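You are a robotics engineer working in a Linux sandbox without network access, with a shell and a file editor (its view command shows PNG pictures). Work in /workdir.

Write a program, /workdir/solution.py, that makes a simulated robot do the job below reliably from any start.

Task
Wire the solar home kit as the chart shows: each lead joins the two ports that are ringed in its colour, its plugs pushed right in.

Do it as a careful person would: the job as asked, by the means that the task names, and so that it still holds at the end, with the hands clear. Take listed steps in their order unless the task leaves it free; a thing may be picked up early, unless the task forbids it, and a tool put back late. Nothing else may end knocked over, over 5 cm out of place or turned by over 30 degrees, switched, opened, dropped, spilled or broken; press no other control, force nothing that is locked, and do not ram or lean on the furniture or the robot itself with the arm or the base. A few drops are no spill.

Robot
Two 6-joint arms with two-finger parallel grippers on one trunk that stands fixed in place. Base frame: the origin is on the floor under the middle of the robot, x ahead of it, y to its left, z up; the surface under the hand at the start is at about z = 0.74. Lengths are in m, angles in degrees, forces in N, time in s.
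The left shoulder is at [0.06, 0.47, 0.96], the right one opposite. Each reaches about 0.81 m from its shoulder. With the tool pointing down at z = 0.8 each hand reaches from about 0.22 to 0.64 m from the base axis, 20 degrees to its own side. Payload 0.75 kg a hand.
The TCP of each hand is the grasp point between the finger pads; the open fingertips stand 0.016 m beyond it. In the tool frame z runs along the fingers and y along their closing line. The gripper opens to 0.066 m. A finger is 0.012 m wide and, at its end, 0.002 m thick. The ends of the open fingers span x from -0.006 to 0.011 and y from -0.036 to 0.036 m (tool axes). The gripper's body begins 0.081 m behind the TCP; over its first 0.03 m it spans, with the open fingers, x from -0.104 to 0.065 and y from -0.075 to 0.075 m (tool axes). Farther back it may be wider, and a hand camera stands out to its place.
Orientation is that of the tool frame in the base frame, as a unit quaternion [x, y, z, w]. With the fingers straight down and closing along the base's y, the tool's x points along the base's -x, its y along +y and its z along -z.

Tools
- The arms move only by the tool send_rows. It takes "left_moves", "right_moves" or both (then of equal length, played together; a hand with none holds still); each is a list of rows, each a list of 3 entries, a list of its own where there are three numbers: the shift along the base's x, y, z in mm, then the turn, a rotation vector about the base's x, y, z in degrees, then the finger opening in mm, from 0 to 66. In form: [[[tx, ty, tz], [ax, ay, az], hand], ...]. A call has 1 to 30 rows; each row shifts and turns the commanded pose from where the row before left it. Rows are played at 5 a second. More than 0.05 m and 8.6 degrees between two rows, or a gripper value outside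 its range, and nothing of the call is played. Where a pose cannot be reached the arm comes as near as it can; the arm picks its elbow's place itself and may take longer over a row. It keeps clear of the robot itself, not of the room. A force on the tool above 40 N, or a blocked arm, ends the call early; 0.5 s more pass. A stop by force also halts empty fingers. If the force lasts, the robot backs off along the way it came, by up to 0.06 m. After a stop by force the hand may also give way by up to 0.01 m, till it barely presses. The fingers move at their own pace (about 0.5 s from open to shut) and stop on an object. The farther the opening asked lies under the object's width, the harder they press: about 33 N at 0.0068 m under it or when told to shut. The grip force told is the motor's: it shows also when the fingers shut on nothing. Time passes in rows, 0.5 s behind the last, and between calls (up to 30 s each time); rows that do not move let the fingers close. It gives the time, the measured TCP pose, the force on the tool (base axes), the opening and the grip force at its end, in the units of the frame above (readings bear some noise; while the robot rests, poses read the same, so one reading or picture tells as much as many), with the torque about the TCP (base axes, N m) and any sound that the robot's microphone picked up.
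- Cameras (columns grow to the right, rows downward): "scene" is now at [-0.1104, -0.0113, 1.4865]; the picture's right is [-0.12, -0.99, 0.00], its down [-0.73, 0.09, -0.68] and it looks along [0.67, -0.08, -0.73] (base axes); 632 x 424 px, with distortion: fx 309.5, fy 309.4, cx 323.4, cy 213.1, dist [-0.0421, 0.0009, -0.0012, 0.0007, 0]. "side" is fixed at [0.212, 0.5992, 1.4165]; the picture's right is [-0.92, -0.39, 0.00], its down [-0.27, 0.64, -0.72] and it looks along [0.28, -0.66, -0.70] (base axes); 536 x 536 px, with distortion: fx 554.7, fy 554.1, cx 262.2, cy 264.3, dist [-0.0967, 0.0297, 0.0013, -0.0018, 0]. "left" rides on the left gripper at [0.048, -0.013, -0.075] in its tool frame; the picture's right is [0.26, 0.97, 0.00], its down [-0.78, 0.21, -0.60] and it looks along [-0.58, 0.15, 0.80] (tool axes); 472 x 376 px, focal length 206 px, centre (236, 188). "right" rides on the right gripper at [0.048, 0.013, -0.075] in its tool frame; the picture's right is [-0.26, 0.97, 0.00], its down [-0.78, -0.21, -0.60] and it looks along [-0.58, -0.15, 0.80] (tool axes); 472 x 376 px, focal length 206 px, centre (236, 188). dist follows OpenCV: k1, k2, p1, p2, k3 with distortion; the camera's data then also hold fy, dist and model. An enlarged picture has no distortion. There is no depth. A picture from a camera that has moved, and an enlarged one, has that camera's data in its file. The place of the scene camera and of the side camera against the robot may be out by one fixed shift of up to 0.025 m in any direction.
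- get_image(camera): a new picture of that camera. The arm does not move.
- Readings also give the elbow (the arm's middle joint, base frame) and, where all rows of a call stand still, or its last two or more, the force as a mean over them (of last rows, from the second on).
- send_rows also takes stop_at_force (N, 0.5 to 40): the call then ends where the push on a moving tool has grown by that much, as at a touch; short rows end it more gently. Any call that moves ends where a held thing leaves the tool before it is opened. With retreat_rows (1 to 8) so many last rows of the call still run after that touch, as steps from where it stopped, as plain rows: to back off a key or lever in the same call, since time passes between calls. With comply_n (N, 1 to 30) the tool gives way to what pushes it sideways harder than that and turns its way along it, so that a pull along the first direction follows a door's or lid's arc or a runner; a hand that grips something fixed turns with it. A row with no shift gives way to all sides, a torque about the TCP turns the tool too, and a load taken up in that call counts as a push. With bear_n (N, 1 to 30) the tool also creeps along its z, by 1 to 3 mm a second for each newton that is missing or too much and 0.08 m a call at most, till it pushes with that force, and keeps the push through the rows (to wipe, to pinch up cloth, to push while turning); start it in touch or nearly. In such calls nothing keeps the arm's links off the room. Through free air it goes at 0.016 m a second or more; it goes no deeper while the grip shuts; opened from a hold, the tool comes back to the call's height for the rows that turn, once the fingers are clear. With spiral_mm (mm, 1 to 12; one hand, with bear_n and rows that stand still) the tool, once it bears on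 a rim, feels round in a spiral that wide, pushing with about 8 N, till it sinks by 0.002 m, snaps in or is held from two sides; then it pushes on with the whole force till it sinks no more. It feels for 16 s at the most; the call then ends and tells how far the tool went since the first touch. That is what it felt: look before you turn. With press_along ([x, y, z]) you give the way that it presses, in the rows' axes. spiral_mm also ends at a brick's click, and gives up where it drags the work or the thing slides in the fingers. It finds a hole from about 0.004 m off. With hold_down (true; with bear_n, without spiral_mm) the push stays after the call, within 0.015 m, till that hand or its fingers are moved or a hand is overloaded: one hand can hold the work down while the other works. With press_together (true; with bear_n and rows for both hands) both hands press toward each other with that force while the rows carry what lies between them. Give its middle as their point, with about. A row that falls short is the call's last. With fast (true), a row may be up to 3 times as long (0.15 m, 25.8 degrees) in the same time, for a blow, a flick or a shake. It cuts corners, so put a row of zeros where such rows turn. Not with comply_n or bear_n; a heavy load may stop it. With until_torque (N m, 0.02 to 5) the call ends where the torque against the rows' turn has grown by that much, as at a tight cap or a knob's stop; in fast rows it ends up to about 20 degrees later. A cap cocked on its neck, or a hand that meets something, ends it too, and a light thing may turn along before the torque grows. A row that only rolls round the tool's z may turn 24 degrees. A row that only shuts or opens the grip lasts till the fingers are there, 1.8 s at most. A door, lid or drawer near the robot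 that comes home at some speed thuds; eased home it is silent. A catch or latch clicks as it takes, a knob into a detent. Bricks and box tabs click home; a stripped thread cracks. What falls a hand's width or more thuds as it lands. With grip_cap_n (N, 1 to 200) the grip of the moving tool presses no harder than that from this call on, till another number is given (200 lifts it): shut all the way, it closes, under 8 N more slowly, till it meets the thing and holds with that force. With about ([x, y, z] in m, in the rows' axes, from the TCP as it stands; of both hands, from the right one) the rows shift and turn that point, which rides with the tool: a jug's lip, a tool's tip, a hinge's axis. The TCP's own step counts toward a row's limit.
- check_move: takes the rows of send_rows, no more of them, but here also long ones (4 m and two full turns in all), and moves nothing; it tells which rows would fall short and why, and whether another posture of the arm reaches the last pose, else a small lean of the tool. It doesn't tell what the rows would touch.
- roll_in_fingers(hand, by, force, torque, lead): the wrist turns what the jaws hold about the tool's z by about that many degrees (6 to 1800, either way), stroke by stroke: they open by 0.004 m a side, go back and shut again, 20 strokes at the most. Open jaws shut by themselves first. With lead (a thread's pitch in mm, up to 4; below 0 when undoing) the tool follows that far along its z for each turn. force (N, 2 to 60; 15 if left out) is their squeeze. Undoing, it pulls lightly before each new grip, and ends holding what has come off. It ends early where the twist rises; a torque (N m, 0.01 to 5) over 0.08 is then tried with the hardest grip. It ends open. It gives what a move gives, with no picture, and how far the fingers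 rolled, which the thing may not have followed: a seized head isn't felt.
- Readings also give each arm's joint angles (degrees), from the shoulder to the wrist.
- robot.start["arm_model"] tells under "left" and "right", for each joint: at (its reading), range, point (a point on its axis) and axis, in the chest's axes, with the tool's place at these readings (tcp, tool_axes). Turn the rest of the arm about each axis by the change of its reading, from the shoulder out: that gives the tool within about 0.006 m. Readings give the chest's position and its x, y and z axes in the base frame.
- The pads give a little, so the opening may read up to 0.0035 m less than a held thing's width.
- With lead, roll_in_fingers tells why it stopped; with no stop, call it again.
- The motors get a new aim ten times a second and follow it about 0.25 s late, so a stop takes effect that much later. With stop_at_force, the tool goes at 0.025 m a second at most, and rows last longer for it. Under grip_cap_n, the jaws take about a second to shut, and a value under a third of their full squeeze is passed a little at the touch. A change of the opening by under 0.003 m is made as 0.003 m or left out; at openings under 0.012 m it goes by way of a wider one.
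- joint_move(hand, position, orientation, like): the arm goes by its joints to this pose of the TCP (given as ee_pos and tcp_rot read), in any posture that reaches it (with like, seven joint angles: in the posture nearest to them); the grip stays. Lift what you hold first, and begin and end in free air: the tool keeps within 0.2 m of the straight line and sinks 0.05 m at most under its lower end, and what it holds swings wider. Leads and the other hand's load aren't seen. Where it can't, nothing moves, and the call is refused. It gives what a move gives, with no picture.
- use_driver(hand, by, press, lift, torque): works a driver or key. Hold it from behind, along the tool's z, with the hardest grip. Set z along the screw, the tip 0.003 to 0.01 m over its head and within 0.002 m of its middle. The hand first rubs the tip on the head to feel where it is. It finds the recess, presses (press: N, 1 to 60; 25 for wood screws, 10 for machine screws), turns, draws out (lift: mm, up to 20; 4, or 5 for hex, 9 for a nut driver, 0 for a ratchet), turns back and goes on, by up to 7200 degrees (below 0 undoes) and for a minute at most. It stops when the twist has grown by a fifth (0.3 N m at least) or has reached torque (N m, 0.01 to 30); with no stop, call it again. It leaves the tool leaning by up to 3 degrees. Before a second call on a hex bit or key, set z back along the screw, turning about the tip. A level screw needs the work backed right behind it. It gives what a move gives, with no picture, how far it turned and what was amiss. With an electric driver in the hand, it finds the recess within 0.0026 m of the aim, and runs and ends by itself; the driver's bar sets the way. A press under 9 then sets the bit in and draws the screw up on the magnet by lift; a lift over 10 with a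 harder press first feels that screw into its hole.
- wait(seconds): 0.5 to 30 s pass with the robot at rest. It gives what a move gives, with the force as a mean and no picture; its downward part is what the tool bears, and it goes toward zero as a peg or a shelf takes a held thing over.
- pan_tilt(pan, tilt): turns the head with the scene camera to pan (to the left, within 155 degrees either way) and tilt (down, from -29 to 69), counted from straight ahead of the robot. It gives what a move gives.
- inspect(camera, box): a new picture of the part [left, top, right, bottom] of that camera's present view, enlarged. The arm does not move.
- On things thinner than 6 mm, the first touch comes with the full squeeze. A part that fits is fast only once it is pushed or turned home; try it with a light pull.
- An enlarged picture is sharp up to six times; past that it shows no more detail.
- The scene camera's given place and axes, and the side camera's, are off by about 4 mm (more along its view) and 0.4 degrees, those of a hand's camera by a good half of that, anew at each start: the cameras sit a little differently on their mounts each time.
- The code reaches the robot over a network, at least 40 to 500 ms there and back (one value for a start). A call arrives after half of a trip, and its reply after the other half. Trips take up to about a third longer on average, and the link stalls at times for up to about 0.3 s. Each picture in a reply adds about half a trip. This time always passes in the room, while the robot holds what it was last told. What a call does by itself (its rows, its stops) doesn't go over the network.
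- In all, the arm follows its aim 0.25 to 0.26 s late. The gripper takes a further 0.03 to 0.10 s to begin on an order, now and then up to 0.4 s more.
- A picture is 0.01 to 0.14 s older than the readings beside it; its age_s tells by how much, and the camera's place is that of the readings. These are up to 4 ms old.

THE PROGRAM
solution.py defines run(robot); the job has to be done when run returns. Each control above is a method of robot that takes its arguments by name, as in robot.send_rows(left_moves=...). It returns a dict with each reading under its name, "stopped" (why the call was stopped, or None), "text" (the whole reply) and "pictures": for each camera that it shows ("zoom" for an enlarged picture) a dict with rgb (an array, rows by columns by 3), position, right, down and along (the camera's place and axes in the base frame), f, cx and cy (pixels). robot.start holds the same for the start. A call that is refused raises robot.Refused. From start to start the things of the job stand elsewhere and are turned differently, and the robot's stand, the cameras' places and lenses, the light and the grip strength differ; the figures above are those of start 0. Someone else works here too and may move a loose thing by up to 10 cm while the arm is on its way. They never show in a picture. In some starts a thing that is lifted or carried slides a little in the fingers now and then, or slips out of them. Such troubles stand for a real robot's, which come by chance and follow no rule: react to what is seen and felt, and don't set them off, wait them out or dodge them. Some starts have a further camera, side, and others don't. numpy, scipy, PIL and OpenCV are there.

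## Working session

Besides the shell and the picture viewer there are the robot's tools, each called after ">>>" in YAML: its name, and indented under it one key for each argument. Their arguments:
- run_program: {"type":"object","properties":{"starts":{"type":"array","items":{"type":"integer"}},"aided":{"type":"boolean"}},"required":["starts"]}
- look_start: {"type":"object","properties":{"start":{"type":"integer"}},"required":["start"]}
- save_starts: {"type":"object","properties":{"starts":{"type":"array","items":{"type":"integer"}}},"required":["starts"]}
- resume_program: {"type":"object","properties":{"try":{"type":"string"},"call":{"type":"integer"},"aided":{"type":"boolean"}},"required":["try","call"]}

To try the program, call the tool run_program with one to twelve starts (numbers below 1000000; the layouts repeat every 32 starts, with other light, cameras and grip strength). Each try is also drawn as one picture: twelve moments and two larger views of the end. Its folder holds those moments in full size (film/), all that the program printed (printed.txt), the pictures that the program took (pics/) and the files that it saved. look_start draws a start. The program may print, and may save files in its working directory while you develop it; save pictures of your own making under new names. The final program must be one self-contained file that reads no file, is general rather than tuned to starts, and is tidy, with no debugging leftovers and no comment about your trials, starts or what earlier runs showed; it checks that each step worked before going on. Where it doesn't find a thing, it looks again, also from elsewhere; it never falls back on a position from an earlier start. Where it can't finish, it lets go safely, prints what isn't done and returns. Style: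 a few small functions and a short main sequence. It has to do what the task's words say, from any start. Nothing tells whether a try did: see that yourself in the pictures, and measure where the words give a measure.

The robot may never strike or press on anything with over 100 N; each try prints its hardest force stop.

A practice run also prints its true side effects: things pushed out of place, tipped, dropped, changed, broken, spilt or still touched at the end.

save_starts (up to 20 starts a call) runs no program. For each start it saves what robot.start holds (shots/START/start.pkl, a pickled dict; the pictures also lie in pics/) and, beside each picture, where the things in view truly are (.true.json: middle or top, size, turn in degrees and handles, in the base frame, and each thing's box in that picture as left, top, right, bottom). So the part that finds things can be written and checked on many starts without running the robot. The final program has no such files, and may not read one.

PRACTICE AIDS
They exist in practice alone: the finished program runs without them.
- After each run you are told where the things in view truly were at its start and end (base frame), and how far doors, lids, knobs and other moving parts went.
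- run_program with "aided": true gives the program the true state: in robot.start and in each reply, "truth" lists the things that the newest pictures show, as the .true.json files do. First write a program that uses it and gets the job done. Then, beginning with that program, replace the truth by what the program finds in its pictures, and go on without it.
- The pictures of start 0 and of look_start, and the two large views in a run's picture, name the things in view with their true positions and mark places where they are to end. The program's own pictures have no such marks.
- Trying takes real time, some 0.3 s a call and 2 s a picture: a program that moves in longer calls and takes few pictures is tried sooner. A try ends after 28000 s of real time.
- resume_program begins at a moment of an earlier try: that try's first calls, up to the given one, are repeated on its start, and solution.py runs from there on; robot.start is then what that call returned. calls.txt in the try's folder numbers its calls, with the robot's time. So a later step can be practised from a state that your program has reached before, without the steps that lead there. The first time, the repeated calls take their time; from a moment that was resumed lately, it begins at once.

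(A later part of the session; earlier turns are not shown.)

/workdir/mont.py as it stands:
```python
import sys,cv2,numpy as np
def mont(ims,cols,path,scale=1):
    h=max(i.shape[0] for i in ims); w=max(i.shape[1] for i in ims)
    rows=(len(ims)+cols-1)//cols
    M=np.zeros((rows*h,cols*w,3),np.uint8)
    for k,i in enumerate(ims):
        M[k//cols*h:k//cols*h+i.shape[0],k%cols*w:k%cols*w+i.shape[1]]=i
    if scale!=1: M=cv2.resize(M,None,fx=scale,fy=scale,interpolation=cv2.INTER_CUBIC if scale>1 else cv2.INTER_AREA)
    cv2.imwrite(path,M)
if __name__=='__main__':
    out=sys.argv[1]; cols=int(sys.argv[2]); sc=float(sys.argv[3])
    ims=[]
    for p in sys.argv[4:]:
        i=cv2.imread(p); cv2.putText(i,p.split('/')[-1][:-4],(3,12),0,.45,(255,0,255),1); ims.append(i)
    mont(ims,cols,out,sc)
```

```bash
cd /workdir && sed -n 1,400p job.py
```

```text
from core import *
from arm import *


# ---------------------------------------------------------------- the scene

# Blocks behind each device's port, in mm: front, back, half width, height.
BLOCKS = {"box": [(0, 60, 89, 61), (95, 300, 900, 400)],
          "yellow": [(0, 65, 54, 66), (25, 65, 54, 90)],
          "red": [(0, 50, 47, 64)],
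          "blue": [(0, 50, 27, 58), (6, 42, 17, 97)],
          "green": [(0, 50, 27, 58), (6, 42, 17, 97)],
          "white": [(0, 50, 29, 58)]}
PLUG_BLOCKS = [(-28, 0, 7, 37), (-55, -28, 2, 33)]
DECK_X, DECK_Z = 0.16, 0.9
ELBOW_ROOM = np.array(list(product(range(-24, 17), range(-14, 15), [0]))) * MM


def photograph(robot):
    """A sharp picture of the whole table top from the head."""
    lens = robot.get_image(camera="scene")["pictures"]["scene"]
    middle = apply(inv(camera_pose(lens)), np.array([0.4, 0, TABLE]))
    step = np.array(lens["rgb"].shape[1::-1]) / 1450 * middle[2]
    tiles = [enlarge(robot, "scene", lens, middle + np.r_[step * [i, j] * 0.96, 0], step[1] / 2)
             for i in (-1, 0, 1) for j in (-0.5, 0.5)]
    picture = stitch(tiles)
    return View(picture, camera_pose(picture))


class Kit:
    """The kit as the head camera sees it. A port goes by (colour, 1 for left or -1 for right); its x points inward."""

    def __init__(self, robot, pan):
        self.robot = robot
        robot.pan_tilt(pan=pan, tilt=52)
        view = photograph(robot)
        rings = {colour: find_rings(view, colour) for colour in COLOURS}
        if any(len(pair) < 2 for pair in rings.values()):
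            raise Trouble("not all the ports are seen")
        middle = min(rings["blue"], key=lambda blue: min(distance(blue, red) for red in rings["red"]))
        box, seen = view.fit(ring_outline(BOX_PLACES), middle, (30, 30, 30, 0.4, 0.4, 10), (3, 3, 2, 1.5, 1, 0.7, 0.5))
        if seen < 0.5:
            raise Trouble("the power box is not seen")
        view.pose = self.camera = raised(view.pose, PORT_Z - box[2, 3])
        self.box = frame(np.r_[box[:2, 3], PORT_Z], heading(box))
        self.ports, self.devices = {}, {"box": self.box}
        for colour in COLOURS:
            inner = self.box @ frame((0, BOX_PLACES[colour], 0))
            outer = self.devices[colour] = max(find_rings(view, colour), key=lambda ring: distance(ring, inner))
            self.ports[colour, 1], self.ports[colour, -1] = sorted((inner, outer), key=lambda port: -port[1, 3])
        self.inserted, self.seated, self.loose, self.cords, self.others = {}, set(), {}, {}, {}
        log("box", self.box[:3, 3] * 1e3)

    def survey(self):
        """Looks which ports have their plugs right in, and how the other plugs and the cords lie."""
        view = photograph(self.robot)
        view.pose = self.camera
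        found = {key: find_inserted(view, key[0], port) for key, port in self.ports.items()}
        self.inserted = {key: plug for key, plug in found.items() if plug is not None}
        self.seated = {key for key, plug in self.inserted.items() if distance(plug, self.ports[key]) < BODY / 2 + 2 * MM}
        self.cords = {colour: find_cord(view, colour) for colour in COLOURS}
        self.others = {colour: sum(self.cords.values()) > self.cords[colour] for colour in COLOURS}
        self.loose = {colour: [] for colour in COLOURS}
        log("in", *["%s%d:%.1f" % (k[0][0], k[1], (inv(self.ports[k]) @ p)[0, 3] * 1e3 + 14) for k, p in self.inserted.items()])
        self.spot_plugs(view)
        note(view, "scene")

    def spot_plugs(self, view):
        for colour, plugs in self.loose.items():
            known = [plug for key, plug in self.inserted.items() if key[0] == colour]
            for plug in find_plugs(view, colour, self.in_front) if len(known + plugs) < 2 else ():
                rays = [unit(other[:3, 3] - view.pose[:3, 3]) for other in known + plugs]
                if len(rays) < 2 and all(norm(np.cross(plug[:3, 3] - view.pose[:3, 3], ray)) > 0.015 for ray in rays):
                    plugs.append(plug)
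        log("loose", *["%s:%d,%d,%d,c%.1f" % (c[0], p[0, 3] * 1e3, p[1, 3] * 1e3, heading(p), self.clutter(c, p)) for c, l in self.loose.items() for p in l])

    def in_front(self, points):
        return np.all([apply(inv(device), points)[..., 0] < 0 for device in self.devices.values()], 0)

    def room(self, points):
        """How far each point is from the devices, the seated plugs, the chart and the robot's deck."""
        distances = [norm(np.maximum(points[..., ::2] - [DECK_X, DECK_Z], 0), axis=-1)]
        things = [(self.devices[name], blocks) for name, blocks in BLOCKS.items()]
        for pose, blocks in things + [(self.ports[key], PLUG_BLOCKS) for key in self.seated]:
            x, y, _ = np.moveaxis(apply(inv(pose), points), -1, 0)
            for front, back, half, height in np.multiply(blocks, MM):
                beyond = np.array([np.maximum(front - x, x - back), abs(y) - half, points[..., 2] - TABLE - height])
                distances.append(norm(np.maximum(beyond, 0), axis=0) + np.minimum(beyond.max(0), 0))
        return np.min(distances, 0)

    def clutter(self, colour, plug):
        """How much other leads are in the way at that plug; a cord across it counts about 4."""
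        return 40 * read_plan(self.others[colour], apply(plug, ELBOW_ROOM)).mean()

    def on_top(self, colour):
        """Whether the lead shows unbroken from one loose plug to the other."""
        pieces = cv2.connectedComponents(self.cords[colour].astype(np.uint8), connectivity=4)[1]
        ends = [set(read_plan(pieces, apply(plug, grid(3 * MM, MM) + [8 * MM, 0, 0]))) for plug in self.loose[colour]]
        return len(ends) == 2 and bool(ends[0] & ends[1] - {0})

    def anchors(self, colour):
        return [port for key, port in self.ports.items() if key[0] == colour and key in self.inserted]

    def undone(self):
        return sorted(set(self.ports) - self.seated)


def look_about(kit, hands):
    """Looks with the hands' cameras for the plugs that the head camera has missed."""
    for hand in hands:
        for y in (0.3, 0.08):
            spot = np.array([kit.box[0, 3] - 0.13, y * hand.outward, TABLE])
            hand.move(frame(spot + [-0.12, 0, 0.18]) @ pointing(0), 0.04)
            kit.spot_plugs(hand.look(spot, 0.14))
        park(hand)


# ---------------------------------------------------------------- planning

# A job takes a plug to a port, or else to a spot on the table. The fingers are tilted along the plug and lean across it.
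Job = namedtuple("Job", "cost colour plug hand tilt lean port port_lean", defaults=(None, 0))
LAYING = [frame((-0.29, 0, 0.39), pitch=-40), frame((-0.13, 0, 0.29), pitch=-30), frame((-0.03, 0, 0.14), pitch=-10)]


def hand_points(opening):
    """Points on the fingers, the rail, the camera and the housing, in the fingertips' frame."""
    rows = [(5 + 0.33 * up, opening / 2 + min(2 + 0.47 * up, 25), up) for up in (0, 10, 20, 30, 45, 60, 80)]
    fingers = [(x * i, y * j, -up) for x, y, up in rows for i in (-1, 1) for j in (-1, 0, 1)]
    rail = product((-25, 25), np.linspace(-75, 75, 7), (-97, -127))
    camera = product((40, 65), (-25, 25), (-80, -105))
    housing = product((-104, -60, 30), (-25, 25), (-115, -165))
    return np.array([*fingers, *rail, *camera, *housing]) * MM


def grasp(tilt, lean=0):
    """The fingertips' pose in the frame of a plug."""
    return frame((2 * MM, 0, -3 * MM), roll=lean) @ pointing(tilt)


def ajar(colour):
    """The opening that leaves a little room on either side of a plug, in mm."""
    return WIDTH[colour] / MM + 9


def strain(kit, hand, colour, poses):
    """How near these poses bring the arm to its limits and the hand to other things; infinite if too near."""
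    room = kit.room(np.array([apply(pose, hand_points(ajar(colour))) for pose in poses])).min()
    if room < 2 * MM:
        return np.inf
    joints = [BENT]
    for pose in poses:
        joints.append(hand.solve(pose, joints[-1]))
        if joints[-1] is None:
            return np.inf
    slack = np.minimum(joints[1:] - LOWEST, HIGHEST - joints[1:]).min()
    return max(0, 10 - slack) / 3 + max(0, 10 - room / MM) / 4


def best_lean(most, cost):
    best = (np.inf, 0)
    for lean in sorted(range(-most, most + 1, 8), key=abs):
        if abs(lean) / 8 < best[0]:
            best = min(best, (abs(lean) / 8 + cost(lean), lean))
    return best


def ways_to_take(kit, hands, colour, plug, failures):
    def at_plug(lean):
        hold = level(plug) @ grasp(tilt, lean)
        return strain(kit, hand, colour, [hold, hold @ frame((0, 0, -0.05)), raised(hold, 0.05)])

    for hand, tilt in product(hands, (20, 30, 40, 10)):
        cost, lean = best_lean(24, at_plug)
        cost += abs(tilt - 24) / 10 + kit.clutter(colour, plug)
        cost += sum(2 + 2 * (job.tilt == tilt) for job in failures if distance(job.plug, plug) < 0.015)
        if cost < np.inf:
            yield Job(cost, colour, plug, hand, tilt, lean)


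def to_port(kit, job, key):
    """The job, ending at that port. Pushing a loose lead backward counts against it."""
    def at_port(lean):
        hold = port @ frame((-BODY / 2, 0, 0), roll=lean) @ grasp(job.tilt)
        poses = [hold, hold @ frame((0, 0, -0.04)), frame(port[:3, :3] @ [-0.05, 0, 0.03]) @ hold]
        return strain(kit, job.hand, job.colour, poses)

    port = kit.ports[key]
    cost, lean = best_lean(0 if job.colour == "white" else 24, at_port)
    backward = 0 if kit.anchors(job.colour) else max(0, -(inv(job.plug) @ port)[0, 3])
    return job._replace(cost=job.cost + cost + 12 * backward, port=port, port_lean=lean)


def jobs_for(kit, hands, colour, failures):
    """All ways to get on with that lead. One that lies under another is only ever laid down afresh."""
    open_ports = [key for key in kit.undone() if key[0] == colour]
    for key in set(open_ports) & set(kit.inserted):
        for job in ways_to_take(kit, hands, colour, kit.inserted[key], failures):
            yield to_port(kit, job, key)
    free = kit.anchors(colour) or kit.on_top(colour)
    for plug in kit.loose[colour]:
        for job in ways_to_take(kit, hands, colour, plug, failures):
            yield job._replace(cost=job.cost + 7)
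            for key in set(open_ports) - set(kit.inserted) if free else ():
                if all((other[1, 3] - plug[1, 3]) * key[1] <= 0 for other in kit.loose[colour]):
                    yield to_port(kit, job, key)


def choose(kit, hands, history, failures):
    """The next job: a lead that is begun comes first, then the one that lies nearest to the devices."""
    def rank(colour):
        begun = kit.anchors(colour) or (history and history[-1].colour == colour)
        depth = 0 if begun else np.mean([kit.box[0, 3] - plug[0, 3] for plug in kit.loose[colour]] or 1)
        return depth + 0.1 * (sum(job.colour == colour for job in history) // 6)

    for colour in sorted(COLOURS, key=rank):
        job = min(jobs_for(kit, hands, colour, failures), key=lambda job: job.cost, default=None)
        if job and job.cost < 25 and sum(done.colour == colour for done in history) < 12:
            return job
    return None


def clear_spot(kit, job):
    """Where to lay the plug down: between the arms, clear of other leads, its cord stretched out behind it."""
    def on_table(depth, y):
        return apply(kit.box, np.array([-depth, y, LYING_Z - PORT_Z]))

    feet = [apply(port, np.array([-0.05, 0, 0])) for port in kit.anchors(job.colour)]
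    shortest, longest, way = (0.14, 0.24, []) if feet else (0.31, 0.335, LAYING)
    feet = feet or [on_table(depth, y * job.hand.outward) for depth in (0.14, 0.17, 0.2, 0.22) for y in (0.25, 0.28, 0.31)]
    spots = []
    for depth, y, foot in product(np.arange(0.1, 0.225, 0.005), np.arange(-0.2, 0.21, 0.01), feet):
        place = on_table(depth, y)
        if shortest < norm(place - foot) < longest and distance(frame(place), job.plug) > 0.05:
            yaw = np.degrees(np.arctan2(*(place - foot)[1::-1]))
            landing = np.mean([kit.clutter(job.colour, frame(foot + [x, 0, 0], yaw)) for x in (-0.015, 0.015)])
            cost = kit.clutter(job.colour, frame(place, yaw)) + landing * bool(way) / 2 + 10 * abs(place[1])
            spots.append((cost, frame(place, yaw)))
    for _, spot in sorted(spots, key=lambda spot: spot[0])[:300]:
        poses = [spot @ step @ grasp(job.tilt) for step in way + [frame((0, 0, 0.05)), frame()]]
        if strain(kit, job.hand, job.colour, poses) < 2:
            log("  spot", spot[:2, 3] * 1e3, round(heading(spot)), _)
            return spot
    raise Trouble(f"there is no place to lay the {job.colour} lead down")


# ---------------------------------------------------------------- handling

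class Load:
    """A plug in the fingers."""

    def __init__(self, hand, colour, held):
        self.hand, self.colour, self.held = hand, colour, held
        self.on_side = hand.read("opening") < WIDTH[colour] - 1.65 * MM

    @property
    def pose(self):
        return self.hand.pose @ self.held

    def reaches(self, goal):
        return self.hand.reaches(goal @ inv(self.held))

    def move(self, goal, stride):
        self.hand.move(goal @ inv(self.held), stride)

    def sight(self):
        """Looks how the plug sits in the fingers. Gives the view."""
        guess, outline = self.pose, plug_outline(self.colour, self.on_side)
        view = self.hand.look(apply(guess, np.array([0.012, 0, 0])), 0.036)
        pitched = [guess @ frame(pitch=pitch) for pitch in range(-18, 19, 3)]
        found, score = view.search(outline, pitched, grid(7 * MM, 0.7 * MM)[:, [0, 2, 1]] @ guess[:3, :3].T, 0.7 * MM)
        found, seen = view.fit(outline, found, (3, 0.5, 1.5, 0.5, 5, 1), (1.5, 1, 0.7, 0.5, 0.5), guess)
        note(view, "held", score=score, seen=seen, at=unscrew(inv(guess) @ found))
        if seen < 0.4:
            raise Trouble(f"the {self.colour} plug is not seen in the fingers")
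        self.held = inv(self.hand.pose) @ found
        return view


def sight_plug(hand, colour, guess, reach):
    """The pose of a plug that is not held, as the hand's camera sees it."""
    view = hand.look(guess[:3, 3], reach + 0.03)
    turned = [guess @ frame(yaw=yaw) for yaw in range(-16, 17, 4)]
    found, score = view.search(plug_outline(colour), turned, grid(reach, 1.2 * MM))
    found, seen = max((view.fit(plug_outline(colour, on_side), found, (10, 10, 5, 10, 10, 10))
                       for on_side in (True, False)), key=lambda fit: fit[1])
    note(view, "plug", score=score, seen=seen, at=unscrew(inv(guess) @ found), z=found[2, 3] * 1e3)
    if seen < 0.45:
        raise Trouble(f"the {colour} plug is not where it was")
    return found


def sight_port(view, colour, guess, reach):
    outline = ring_outline({colour: 0})
    found, score = view.search(outline, [guess], view.across(guess, reach, 0.7 * MM), MM)
    found, seen = view.fit(outline, found, (3, 3, 3, 0.01, 0.2, 0.2), (1.5, 1, 0.7, 0.5), guess)
    note(view, "port", score=score, seen=seen, at=unscrew(inv(guess) @ found))
    return found if seen > 0.2 else guess


def close_in(job):
    """Brings the open fingers over the plug by sight. Gives the plug's pose."""
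    hand, plug, hold = job.hand, job.plug, grasp(job.tilt, job.lean)
    hand.opening = ajar(job.colour) + 11
    hover = level(plug) @ hold @ frame((0, 0, -0.05))
    for height in (0.07, 0.035):
        if hand.reaches(raised(hover, height)):
            hand.move(raised(hover, height), 0.04)
            break
    for back, reach in ((0.05, 0.015), (0.027, 0.004), (0.015, 0.004)):
        hand.move(level(plug) @ hold @ frame((0, 0, -back)))
        plug = sight_plug(hand, job.colour, plug, reach)
        hand.opening = ajar(job.colour)
    return plug


def pick(job):
    """Takes the plug and lifts it. If a cord comes between the fingers too, they grip again higher up."""
    hand, plug = job.hand, close_in(job)
    for rise in (0, 2.5, 4.5):
        hold = raised(level(plug) @ grasp(job.tilt, job.lean), rise * MM)
        hand.move(hold, 0.006)
        log("  down", fmt(unscrew(inv(hold) @ hand.pose)), hand.read("contact_force"))
        if distance(hand.pose, hold) > 1.5 * MM:
            hand.nudge(hand.pose[:3, 3], gap(hand.pose, hold)[:3])
            log("  down", fmt(unscrew(inv(hold) @ hand.pose)), hand.read("contact_force"))
        hand.grip(0)
        log("  shut", hand.read("opening"), hand.read("grasp_force"))
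        if hand.read("opening") < WIDTH[job.colour] - 0.3 * MM:
            break
        hand.grip(ajar(job.colour))
    if not HEIGHT - 2 * MM < hand.read("opening") < WIDTH[job.colour] - 0.3 * MM:
        hand.grip(ajar(job.colour))
        raise Trouble(f"the fingers have not closed on the {job.colour} plug alone")
    x, _, z = (inv(hand.pose) @ plug)[:3, 3]
    load = Load(hand, job.colour, frame((x, 0, z)) @ inv(pointing(job.tilt)))
    if plug[2, 3] > PORT_Z - 5 * MM:
        load.move(load.pose @ frame((-0.015, 0, 0)), 0.005)
    load.move(raised(load.pose, 0.05), 0.02)
    load.sight()
    return load


def hoist(load, spot):
    """Lifts the whole lead out from under the others, plug nose up, and lays it out on top toward the spot."""
    for pitch in (-30, -15, 0):
        lifted = raised(load.pose, 0.12) @ frame(pitch=pitch)
        if load.reaches(lifted):
            load.move(lifted, 0.02)
            break
    for step in LAYING:
        load.move(spot @ step, 0.02)


def lay_down(load, spot):
    load.move(raised(spot, 0.05), 0.02)
    load.move(raised(spot, 3 * MM), 0.012)


def line_up(load, port, lean, gaps):
    """Brings the pin in front of the hole by sight. Gives the port's pose."""
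    for away in gaps:
        goal, nose = port @ frame((-away * MM, 0, 0), roll=lean), load.pose @ NOSE
        if away > 12 or norm(gap(nose, goal)[3:]) > np.radians(3):
            load.move(goal @ inv(NOSE), 0.01)
        else:
            load.hand.nudge(nose[:3, 3], gap(nose, goal)[:3])
        port = sight_port(load.sight(), load.colour, port, 0.006 if away > 10 else 0.002)
        miss = unscrew(inv(port @ frame(roll=lean)) @ load.pose @ NOSE)
        log("  gap", away, fmt(miss))
        if away < 3 and norm(miss[1:3]) < 0.8 * MM and norm(miss[3:]) < np.radians(3):
            break
    return port


def push(load, port):
    """Pushes along the port's axis, harder and harder, while the hand is kept on it. True when the plug snaps in."""
    hand, nose = load.hand, load.held @ NOSE
    pin = (hand.pose @ nose)[:3, 3]
    hand.nudge(pin, apply(port, np.array([2.5 * MM, 0, 0])) - pin)
    log("  push", 0, fmt(unscrew(inv(port) @ hand.pose @ nose)), hand.read("contact_force"), False)
    lead, snapped = hand.aim - hand.joints, False
    for force in range(3, 33, 3):
        depth = (inv(port) @ hand.pose @ nose)[0, 3]
        here, ahead = [hand.solve(port @ frame((depth + step, 0, 0)) @ inv(nose), hand.joints) for step in (0, MM / 2)]
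        if ahead is None or here is None or (force > 12 and depth < 1.5 * MM) or depth > PIN + 4 * MM:
            break
        lead += 0.6 * (here - hand.joints)
        going = hand.send([ahead + lead + hand.bend((hand.pose @ nose)[:3, 3], port[:3, 0] * force)] * 2)
        snapped = "snap" in hand.reply["text"]
        log("  push", force, fmt(unscrew(inv(port) @ hand.pose @ nose)), hand.read("contact_force"), snapped)
        if snapped or not going:
            break
    hand.relax()
    return snapped or "snap" in hand.reply["text"]


def plug_in(load, port, lean):
    load.move(port @ frame((-0.064, 0, 0.03), roll=lean), 0.02)
    load.sight()
    for first in ((24, 14), (13,), (13,)):
```

```bash
cd /workdir && sed -n 400,500p job.py; cat summ.py; cat sc.py
```

```text
    for first in ((24, 14), (13,), (13,)):
        port = line_up(load, port, lean, first + (8, 4.5, 2.5, 2, 2, 2))
        if push(load, port @ frame(roll=lean)):
            return
    raise Trouble(f"the {load.colour} plug does not go in")


def carry(kit, job):
    spot = clear_spot(kit, job) if job.port is None else None
    load = pick(job)
    if spot is None:
        plug_in(load, job.port, job.port_lean)
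    else:
        if not kit.anchors(job.colour):
            hoist(load, spot)
        lay_down(load, spot)


def put_down(kit, hand):
    """Takes what is still held away from the devices and down to the table."""
    hand.relax()
    if hand.opening == 0 and hand.read("opening") > 8 * MM and hand.pose[2, 3] > TABLE + 0.015:
        pose, nearest = hand.pose, min(kit.ports.values(), key=lambda port: distance(port, hand.pose))
        if distance(nearest, pose) < 0.07:
            pose = frame(-0.05 * nearest[:3, 0]) @ pose
            hand.move(pose, 0.005)
        hand.move(raised(pose, TABLE + 8 * MM - pose[2, 3]), 0.01)


def let_go(hand, opening):
    """Opens the fingers and draws them back along their own line."""
    if hand.pose[2, 3] < TABLE + 0.12:
        hand.grip(opening)
        for _ in range(2):
            hand.move(hand.pose @ frame((0, 0, -0.02)), 0.01)


def leave(hand):
    """Rises clear of the kit."""
    for back in (0.02, 0.05, 0.1):
        clear = frame((-back, 0, TABLE + 0.14 - hand.pose[2, 3])) @ hand.pose
        if hand.pose[2, 3] < TABLE + 0.12 and hand.reaches(clear):
            hand.move(clear)


def attempt(robot, step, *arguments):
    """Gives what the step gives, or True, and None if it meets with trouble."""
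    try:
        return step(*arguments) or True
    except (Trouble, robot.Refused) as trouble:
        log("TROUBLE", step.__name__, trouble)
        print(trouble)
        return None


def perform(kit, job):
    """Does one job and clears the hand away. True if it has worked."""
    log("JOB", job.colour, job.hand.side, job.tilt, job.lean, "spot" if job.port is None else "port %d %d" % ((inv(kit.box) @ job.port)[1, 3] * 1e3, job.port_lean), "c%.1f" % job.cost)
    done = attempt(kit.robot, carry, kit, job)
    if not done:
        attempt(kit.robot, put_down, kit, job.hand)
    attempt(kit.robot, let_go, job.hand, ajar(job.colour))
    attempt(kit.robot, leave, job.hand)
    attempt(kit.robot, park, job.hand)
    return done


def wire(kit, hands):
    history, failures = [], []
    while True:
        kit.survey()
        job = choose(kit, hands, history, failures)
        if kit.undone() and not job:
            attempt(kit.robot, look_about, kit, hands)
            job = choose(kit, hands, history, failures)
        if not job or len(failures) > 5:
            return
        history.append(job)
        if not perform(kit, job):
            failures.append(job)


def run(robot):
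    hands = [Hand(robot, side) for side in ("left", "right")]
    for hand in hands:
        attempt(robot, park, hand)
    kit = next(filter(None, (attempt(robot, Kit, robot, pan) for pan in (0, 12, -12, 0))), None)
    if kit is None:
        print("Not done: the ports were not found, so no lead is plugged in.")
        return
    wire(kit, [hand for hand in hands if any(attempt(robot, calibrate, hand, kit.box) for _ in range(2))])
    for colour, side in kit.undone():
        print(f"Not done: the {'left' if side > 0 else 'right'} {colour} port has no plug right in.")
import sys,re
for d in sys.argv[1:]:
    print('==',d); cur=None
    def out():
        if cur: print(cur['job'],'| plug',cur['plug'],'dn',cur['dn'],'op',cur['op'],'| piv',cur['piv'],'held',min(cur['hs'] or [0]),'port',min(cur['ps'] or [0]),'gaps',cur['gaps'],cur['last'],'| push',cur['push'],*cur['x'])
    for l in open(d+'/dev.txt'):
        l=l.rstrip()
        if l.startswith('JOB'):
            out(); cur=dict(job=l[4:].replace("'",'').replace('(','').replace(')','').replace(',',''),plug=[],dn=0,op='',piv=0,hs=[],ps=[],gaps=0,last='',push=[],x=[])
        elif l.startswith('errors'): print(l)
        elif cur is None: continue
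        elif '_plug ' in l: cur['plug'].append(float(re.search(r'seen=(\S+)',l)[1]))
        elif '_held ' in l:
            cur['hs'].append(float(re.search(r'seen=(\S+)',l)[1]))
            if not cur['push']: cur['piv']=round(cur['piv']+float(re.search(r'at=\[(.*?)\]',l)[1].split()[4]),1)
        elif '_port ' in l: cur['ps'].append(float(re.search(r'seen=(\S+)',l)[1]))
        elif l.startswith('  down'): cur['dn']+=1
        elif l.startswith('  shut'): cur['op']=l.split()[1]
        elif l.startswith('  gap'): cur['gaps']+=1; cur['last']=','.join(re.search(r'\[(.*?)\]',l)[1].split()[1:3])
        elif l.startswith('  push'):
            w=l.split(); e='%s:%s%s'%(w[1],re.search(r'\[(.*?)\]',l)[1].split()[0],'!' if l.endswith('True') else '')
            if w[1]=='0': cur['push'].append(e)
            else: cur['push'][-1]=e
        elif l.startswith(('TROUBLE','STOP','NB')): cur['x'].append(l[:90])
    out()
import sys,glob,cv2
from mont import mont
run=sys.argv[1]; fs=sorted(glob.glob('runs/%s/n/*scene.jpg'%run)); idx=eval(sys.argv[2]) if len(sys.argv)>2 else range(len(fs))
sc=float(sys.argv[3]) if len(sys.argv)>3 else .5; cols=int(sys.argv[4]) if len(sys.argv)>4 else 3
import pickle,numpy as np
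from core import *
d=pickle.load(open(fs[0][:-3]+'pkl','rb')); d['rgb']=cv2.imdecode(d['rgb'],1); v=View(d,d['pose'])
b=min(find_rings(v,'blue'),key=lambda p:-p[1,3]); x,y=v.project(b[:3,3]).astype(int); ims=[]
for i in idx:
    im=cv2.imread(fs[i])[max(0,y-70):y+390,max(0,x-560):x+560].copy(); cv2.putText(im,'%d %s'%(i,fs[i].split('/')[-1][:3]),(5,30),0,1,(255,0,255),2); ims.append(im)
mont(ims,cols,'v/a.png',sc)
```

>>> run_program:
  starts: [14]

```text
start 14: the program ran to its end; ended at 1145 s after 899 calls; force stops 0; side effects: none; picture: runs/020_start14/film.png
truly, at the start (base frame, m): yellow test lead middle [0.325, -0.038, 0.743]; yellow plug middle [0.308, 0.132, 0.746], turned 6.0 degrees; yellow plug middle [0.341, -0.208, 0.746], turned -174.0 degrees; red test lead middle [0.253, -0.026, 0.744]; red plug middle [0.24, 0.144, 0.746], turned 4.0 degrees; red plug middle [0.267, -0.196, 0.746], turned -170.0 degrees; blue test lead middle [0.369, -0.121, 0.743]; blue plug middle [0.367, 0.049, 0.746], turned 0.0 degrees; blue plug middle [0.369, -0.292, 0.746], turned -180.0 degrees; green test lead middle [0.284, -0.202, 0.743]; green plug middle [0.236, -0.039, 0.746], turned 6.0 degrees; green plug middle [0.337, -0.365, 0.746], turned -164.0 degrees; white test lead middle [0.383, -0.049, 0.743]; white plug middle [0.381, 0.122, 0.746], turned 0.0 degrees; white plug middle [0.383, -0.219, 0.746], turned -180.0 degrees; wiring chart middle [0.62, -0.202, 0.904], turned -90.0 degrees
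truly, at the end (base frame, m): yellow test lead middle [0.335, 0.06, 0.759]; yellow plug middle [0.438, -0.016, 0.772], turned 91.0 degrees; yellow plug middle [0.38, 0.184, 0.771], turned 125.0 degrees; red test lead middle [0.345, 0.005, 0.756]; red plug middle [0.431, 0.071, 0.772], turned -82.0 degrees; red plug middle [0.438, -0.049, 0.772], turned -90.0 degrees; blue test lead middle [0.388, -0.187, 0.765]; blue plug middle [0.438, -0.083, 0.772], turned -88.0 degrees; blue plug middle [0.433, -0.216, 0.772], turned -96.0 degrees; green test lead middle [0.353, -0.174, 0.764]; green plug middle [0.438, -0.115, 0.772], turned -90.0 degrees; green plug middle [0.415, -0.29, 0.772], turned 132.0 degrees; white test lead middle [0.336, -0.222, 0.759]; white plug middle [0.435, -0.149, 0.773], turned -88.0 degrees; white plug middle [0.376, -0.354, 0.773], turned -133.0 degrees; lantern cell middle [0.252, -0.68, 0.756], turned -90.0 degrees
truly, parts that move: white flat box right front ear turns from 90 (shut) to 0 (open) degrees: -0 at the start, -0 to -0 on the way, -0 at the end
the white plug is not seen in the fingers
```

```bash
cd /workdir && python3 summ.py runs/020_start14; python3 sc.py 020_start14 "range(len(fs))" 0.42 4; ls runs/020_start14/n/*scene.jpg | wc -l
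```

```text
== runs/020_start14
errors [-0.4  0.5 -0.  -0.6  0.7 -0.3 -8.7 -0.1 -0.5] 1.6533963154222453
errors [-0.4 -0.5  0.9  1.9  0.3 -0.3 -2.4 -2.6 -0.7] 0.9109208963933371
white right 30 0 port -283 0 c7.2 | plug [1.0, 1.0, 1.0] dn 2 op 0.0149 | piv 20.3 held 0.37 port 0.31 gaps 12 0.8,-0.4 | push ['9:17.6'] TROUBLE carry the white plug is not seen in the fingers
white right 20 0 port -66 0 c2.4 | plug [1.0, 1.0, 1.0] dn 1 op 0.0149 | piv -0.6 held 0.7 port 0.55 gaps 5 0.4,-0.2 | push ['21:10.9!']
white right 20 0 port -283 0 c5.1 | plug [1.0, 1.0, 1.0] dn 2 op 0.0152 | piv 0.6 held 0.66 port 0.53 gaps 5 0.5,0.1 | push ['27:17.!']
blue right 20 0 spot c7.4 | plug [1.0, 1.0, 1.0] dn 2 op 0.0119 | piv 6.6 held 0.63 port 0 gaps 0  | push []
blue right 20 0 spot c8.5 | plug [1.0, 1.0, 1.0] dn 2 op 0.0119 | piv 4.9 held 0.86 port 0 gaps 0  | push []
blue right 20 0 port 0 0 c2.2 | plug [1.0, 1.0, 1.0] dn 2 op 0.0119 | piv 1.1 held 0.56 port 0.46 gaps 5 0.2,-0.6 | push ['12:9.!']
blue right 20 0 port -135 0 c3.8 | plug [1.0, 0.99, 1.0] dn 1 op 0.0122 | piv 1.4 held 0.78 port 0.41 gaps 7 -0.,0.2 | push ['12:9.3!']
yellow right 20 0 spot c7.4 | plug [1.0, 1.0, 0.99] dn 2 op 0.0119 | piv 1.2 held 0.84 port 0 gaps 0  | push []
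yellow right 20 0 spot c7.5 | plug [0.91, 1.0, 1.0] dn 2 op 0.0109 | piv -3.3 held 0.88 port 0 gaps 0  | push []
yellow right 20 0 spot c7.5 | plug [0.7, 1.0, 1.0] dn 5 op 0.0119 | piv 2.7 held 0.85 port 0 gaps 0  | push []
yellow left 10 -8 port 274 0 c4.5 | plug [1.0, 1.0, 1.0] dn 2 op 0.0119 | piv 0.0 held 0.82 port 0.53 gaps 5 -0.1,0.5 | push ['21:11.4!']
yellow left 30 0 port 65 0 c8.7 | plug [1.0, 1.0, 1.0] dn 2 op 0.0119 | piv 2.3 held 0.82 port 0.4 gaps 5 0.6,-0.1 | push ['21:10.5!'] STOP stopped in row 2 (left hand): the arm was blocked; the commanded pose is now the meas
green right 20 8 spot c8.6 | plug [1.0, 1.0, 1.0] dn 2 op 0.0119 | piv 0.2 held 0.88 port 0 gaps 0  | push []
green right 20 0 spot c7.5 | plug [1.0, 1.0, 0.98] dn 2 op 0.0119 | piv -0.1 held 0.91 port 0 gaps 0  | push []
green right 20 -16 spot c9.4 | plug [1.0, 1.0, 1.0] dn 2 op 0.0119 | piv -1.1 held 0.89 port 0 gaps 0  | push []
green right 20 0 spot c7.7 | plug [0.69, 1.0, 1.0] dn 5 op 0.0112 | piv 0.3 held 0.62 port 0 gaps 0  | push []
green right 20 0 spot c8.5 | plug [1.0, 1.0, 1.0] dn 1 op 0.0109 | piv -7.1 held 0.86 port 0 gaps 0  | push []
green right 20 0 spot c7.4 | plug [1.0, 1.0, 1.0] dn 2 op 0.0109 | piv 1.5 held 0.84 port 0 gaps 0  | push []
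green right 20 0 port -213 0 c3.0 | plug [1.0, 1.0, 1.0] dn 1 op 0.0109 | piv -5.0 held 0.7 port 0.42 gaps 6 0.2,-0.1 | push ['9:9.6!']
green right 20 0 port -33 0 c1.4 | plug [0.81, 1.0, 1.0] dn 4 op 0.0122 | piv -2.3 held 0.79 port 0.44 gaps 5 0.3,0.5 | push ['15:10.3!']
red left 20 8 port 154 0 c3.3 | plug [1.0, 1.0, 1.0] dn 1 op 0.0119 | piv 0.3 held 0.79 port 0.47 gaps 5 0.3,-0.4 | push ['12:9.9!']
red right 20 0 port 32 0 c3.2 | plug [0.89, 1.0, 1.0] dn 1 op 0.0119 | piv 0.0 held 0.77 port 0.44 gaps 5 0.2,0.8 | push ['15:9.9!']
23
```

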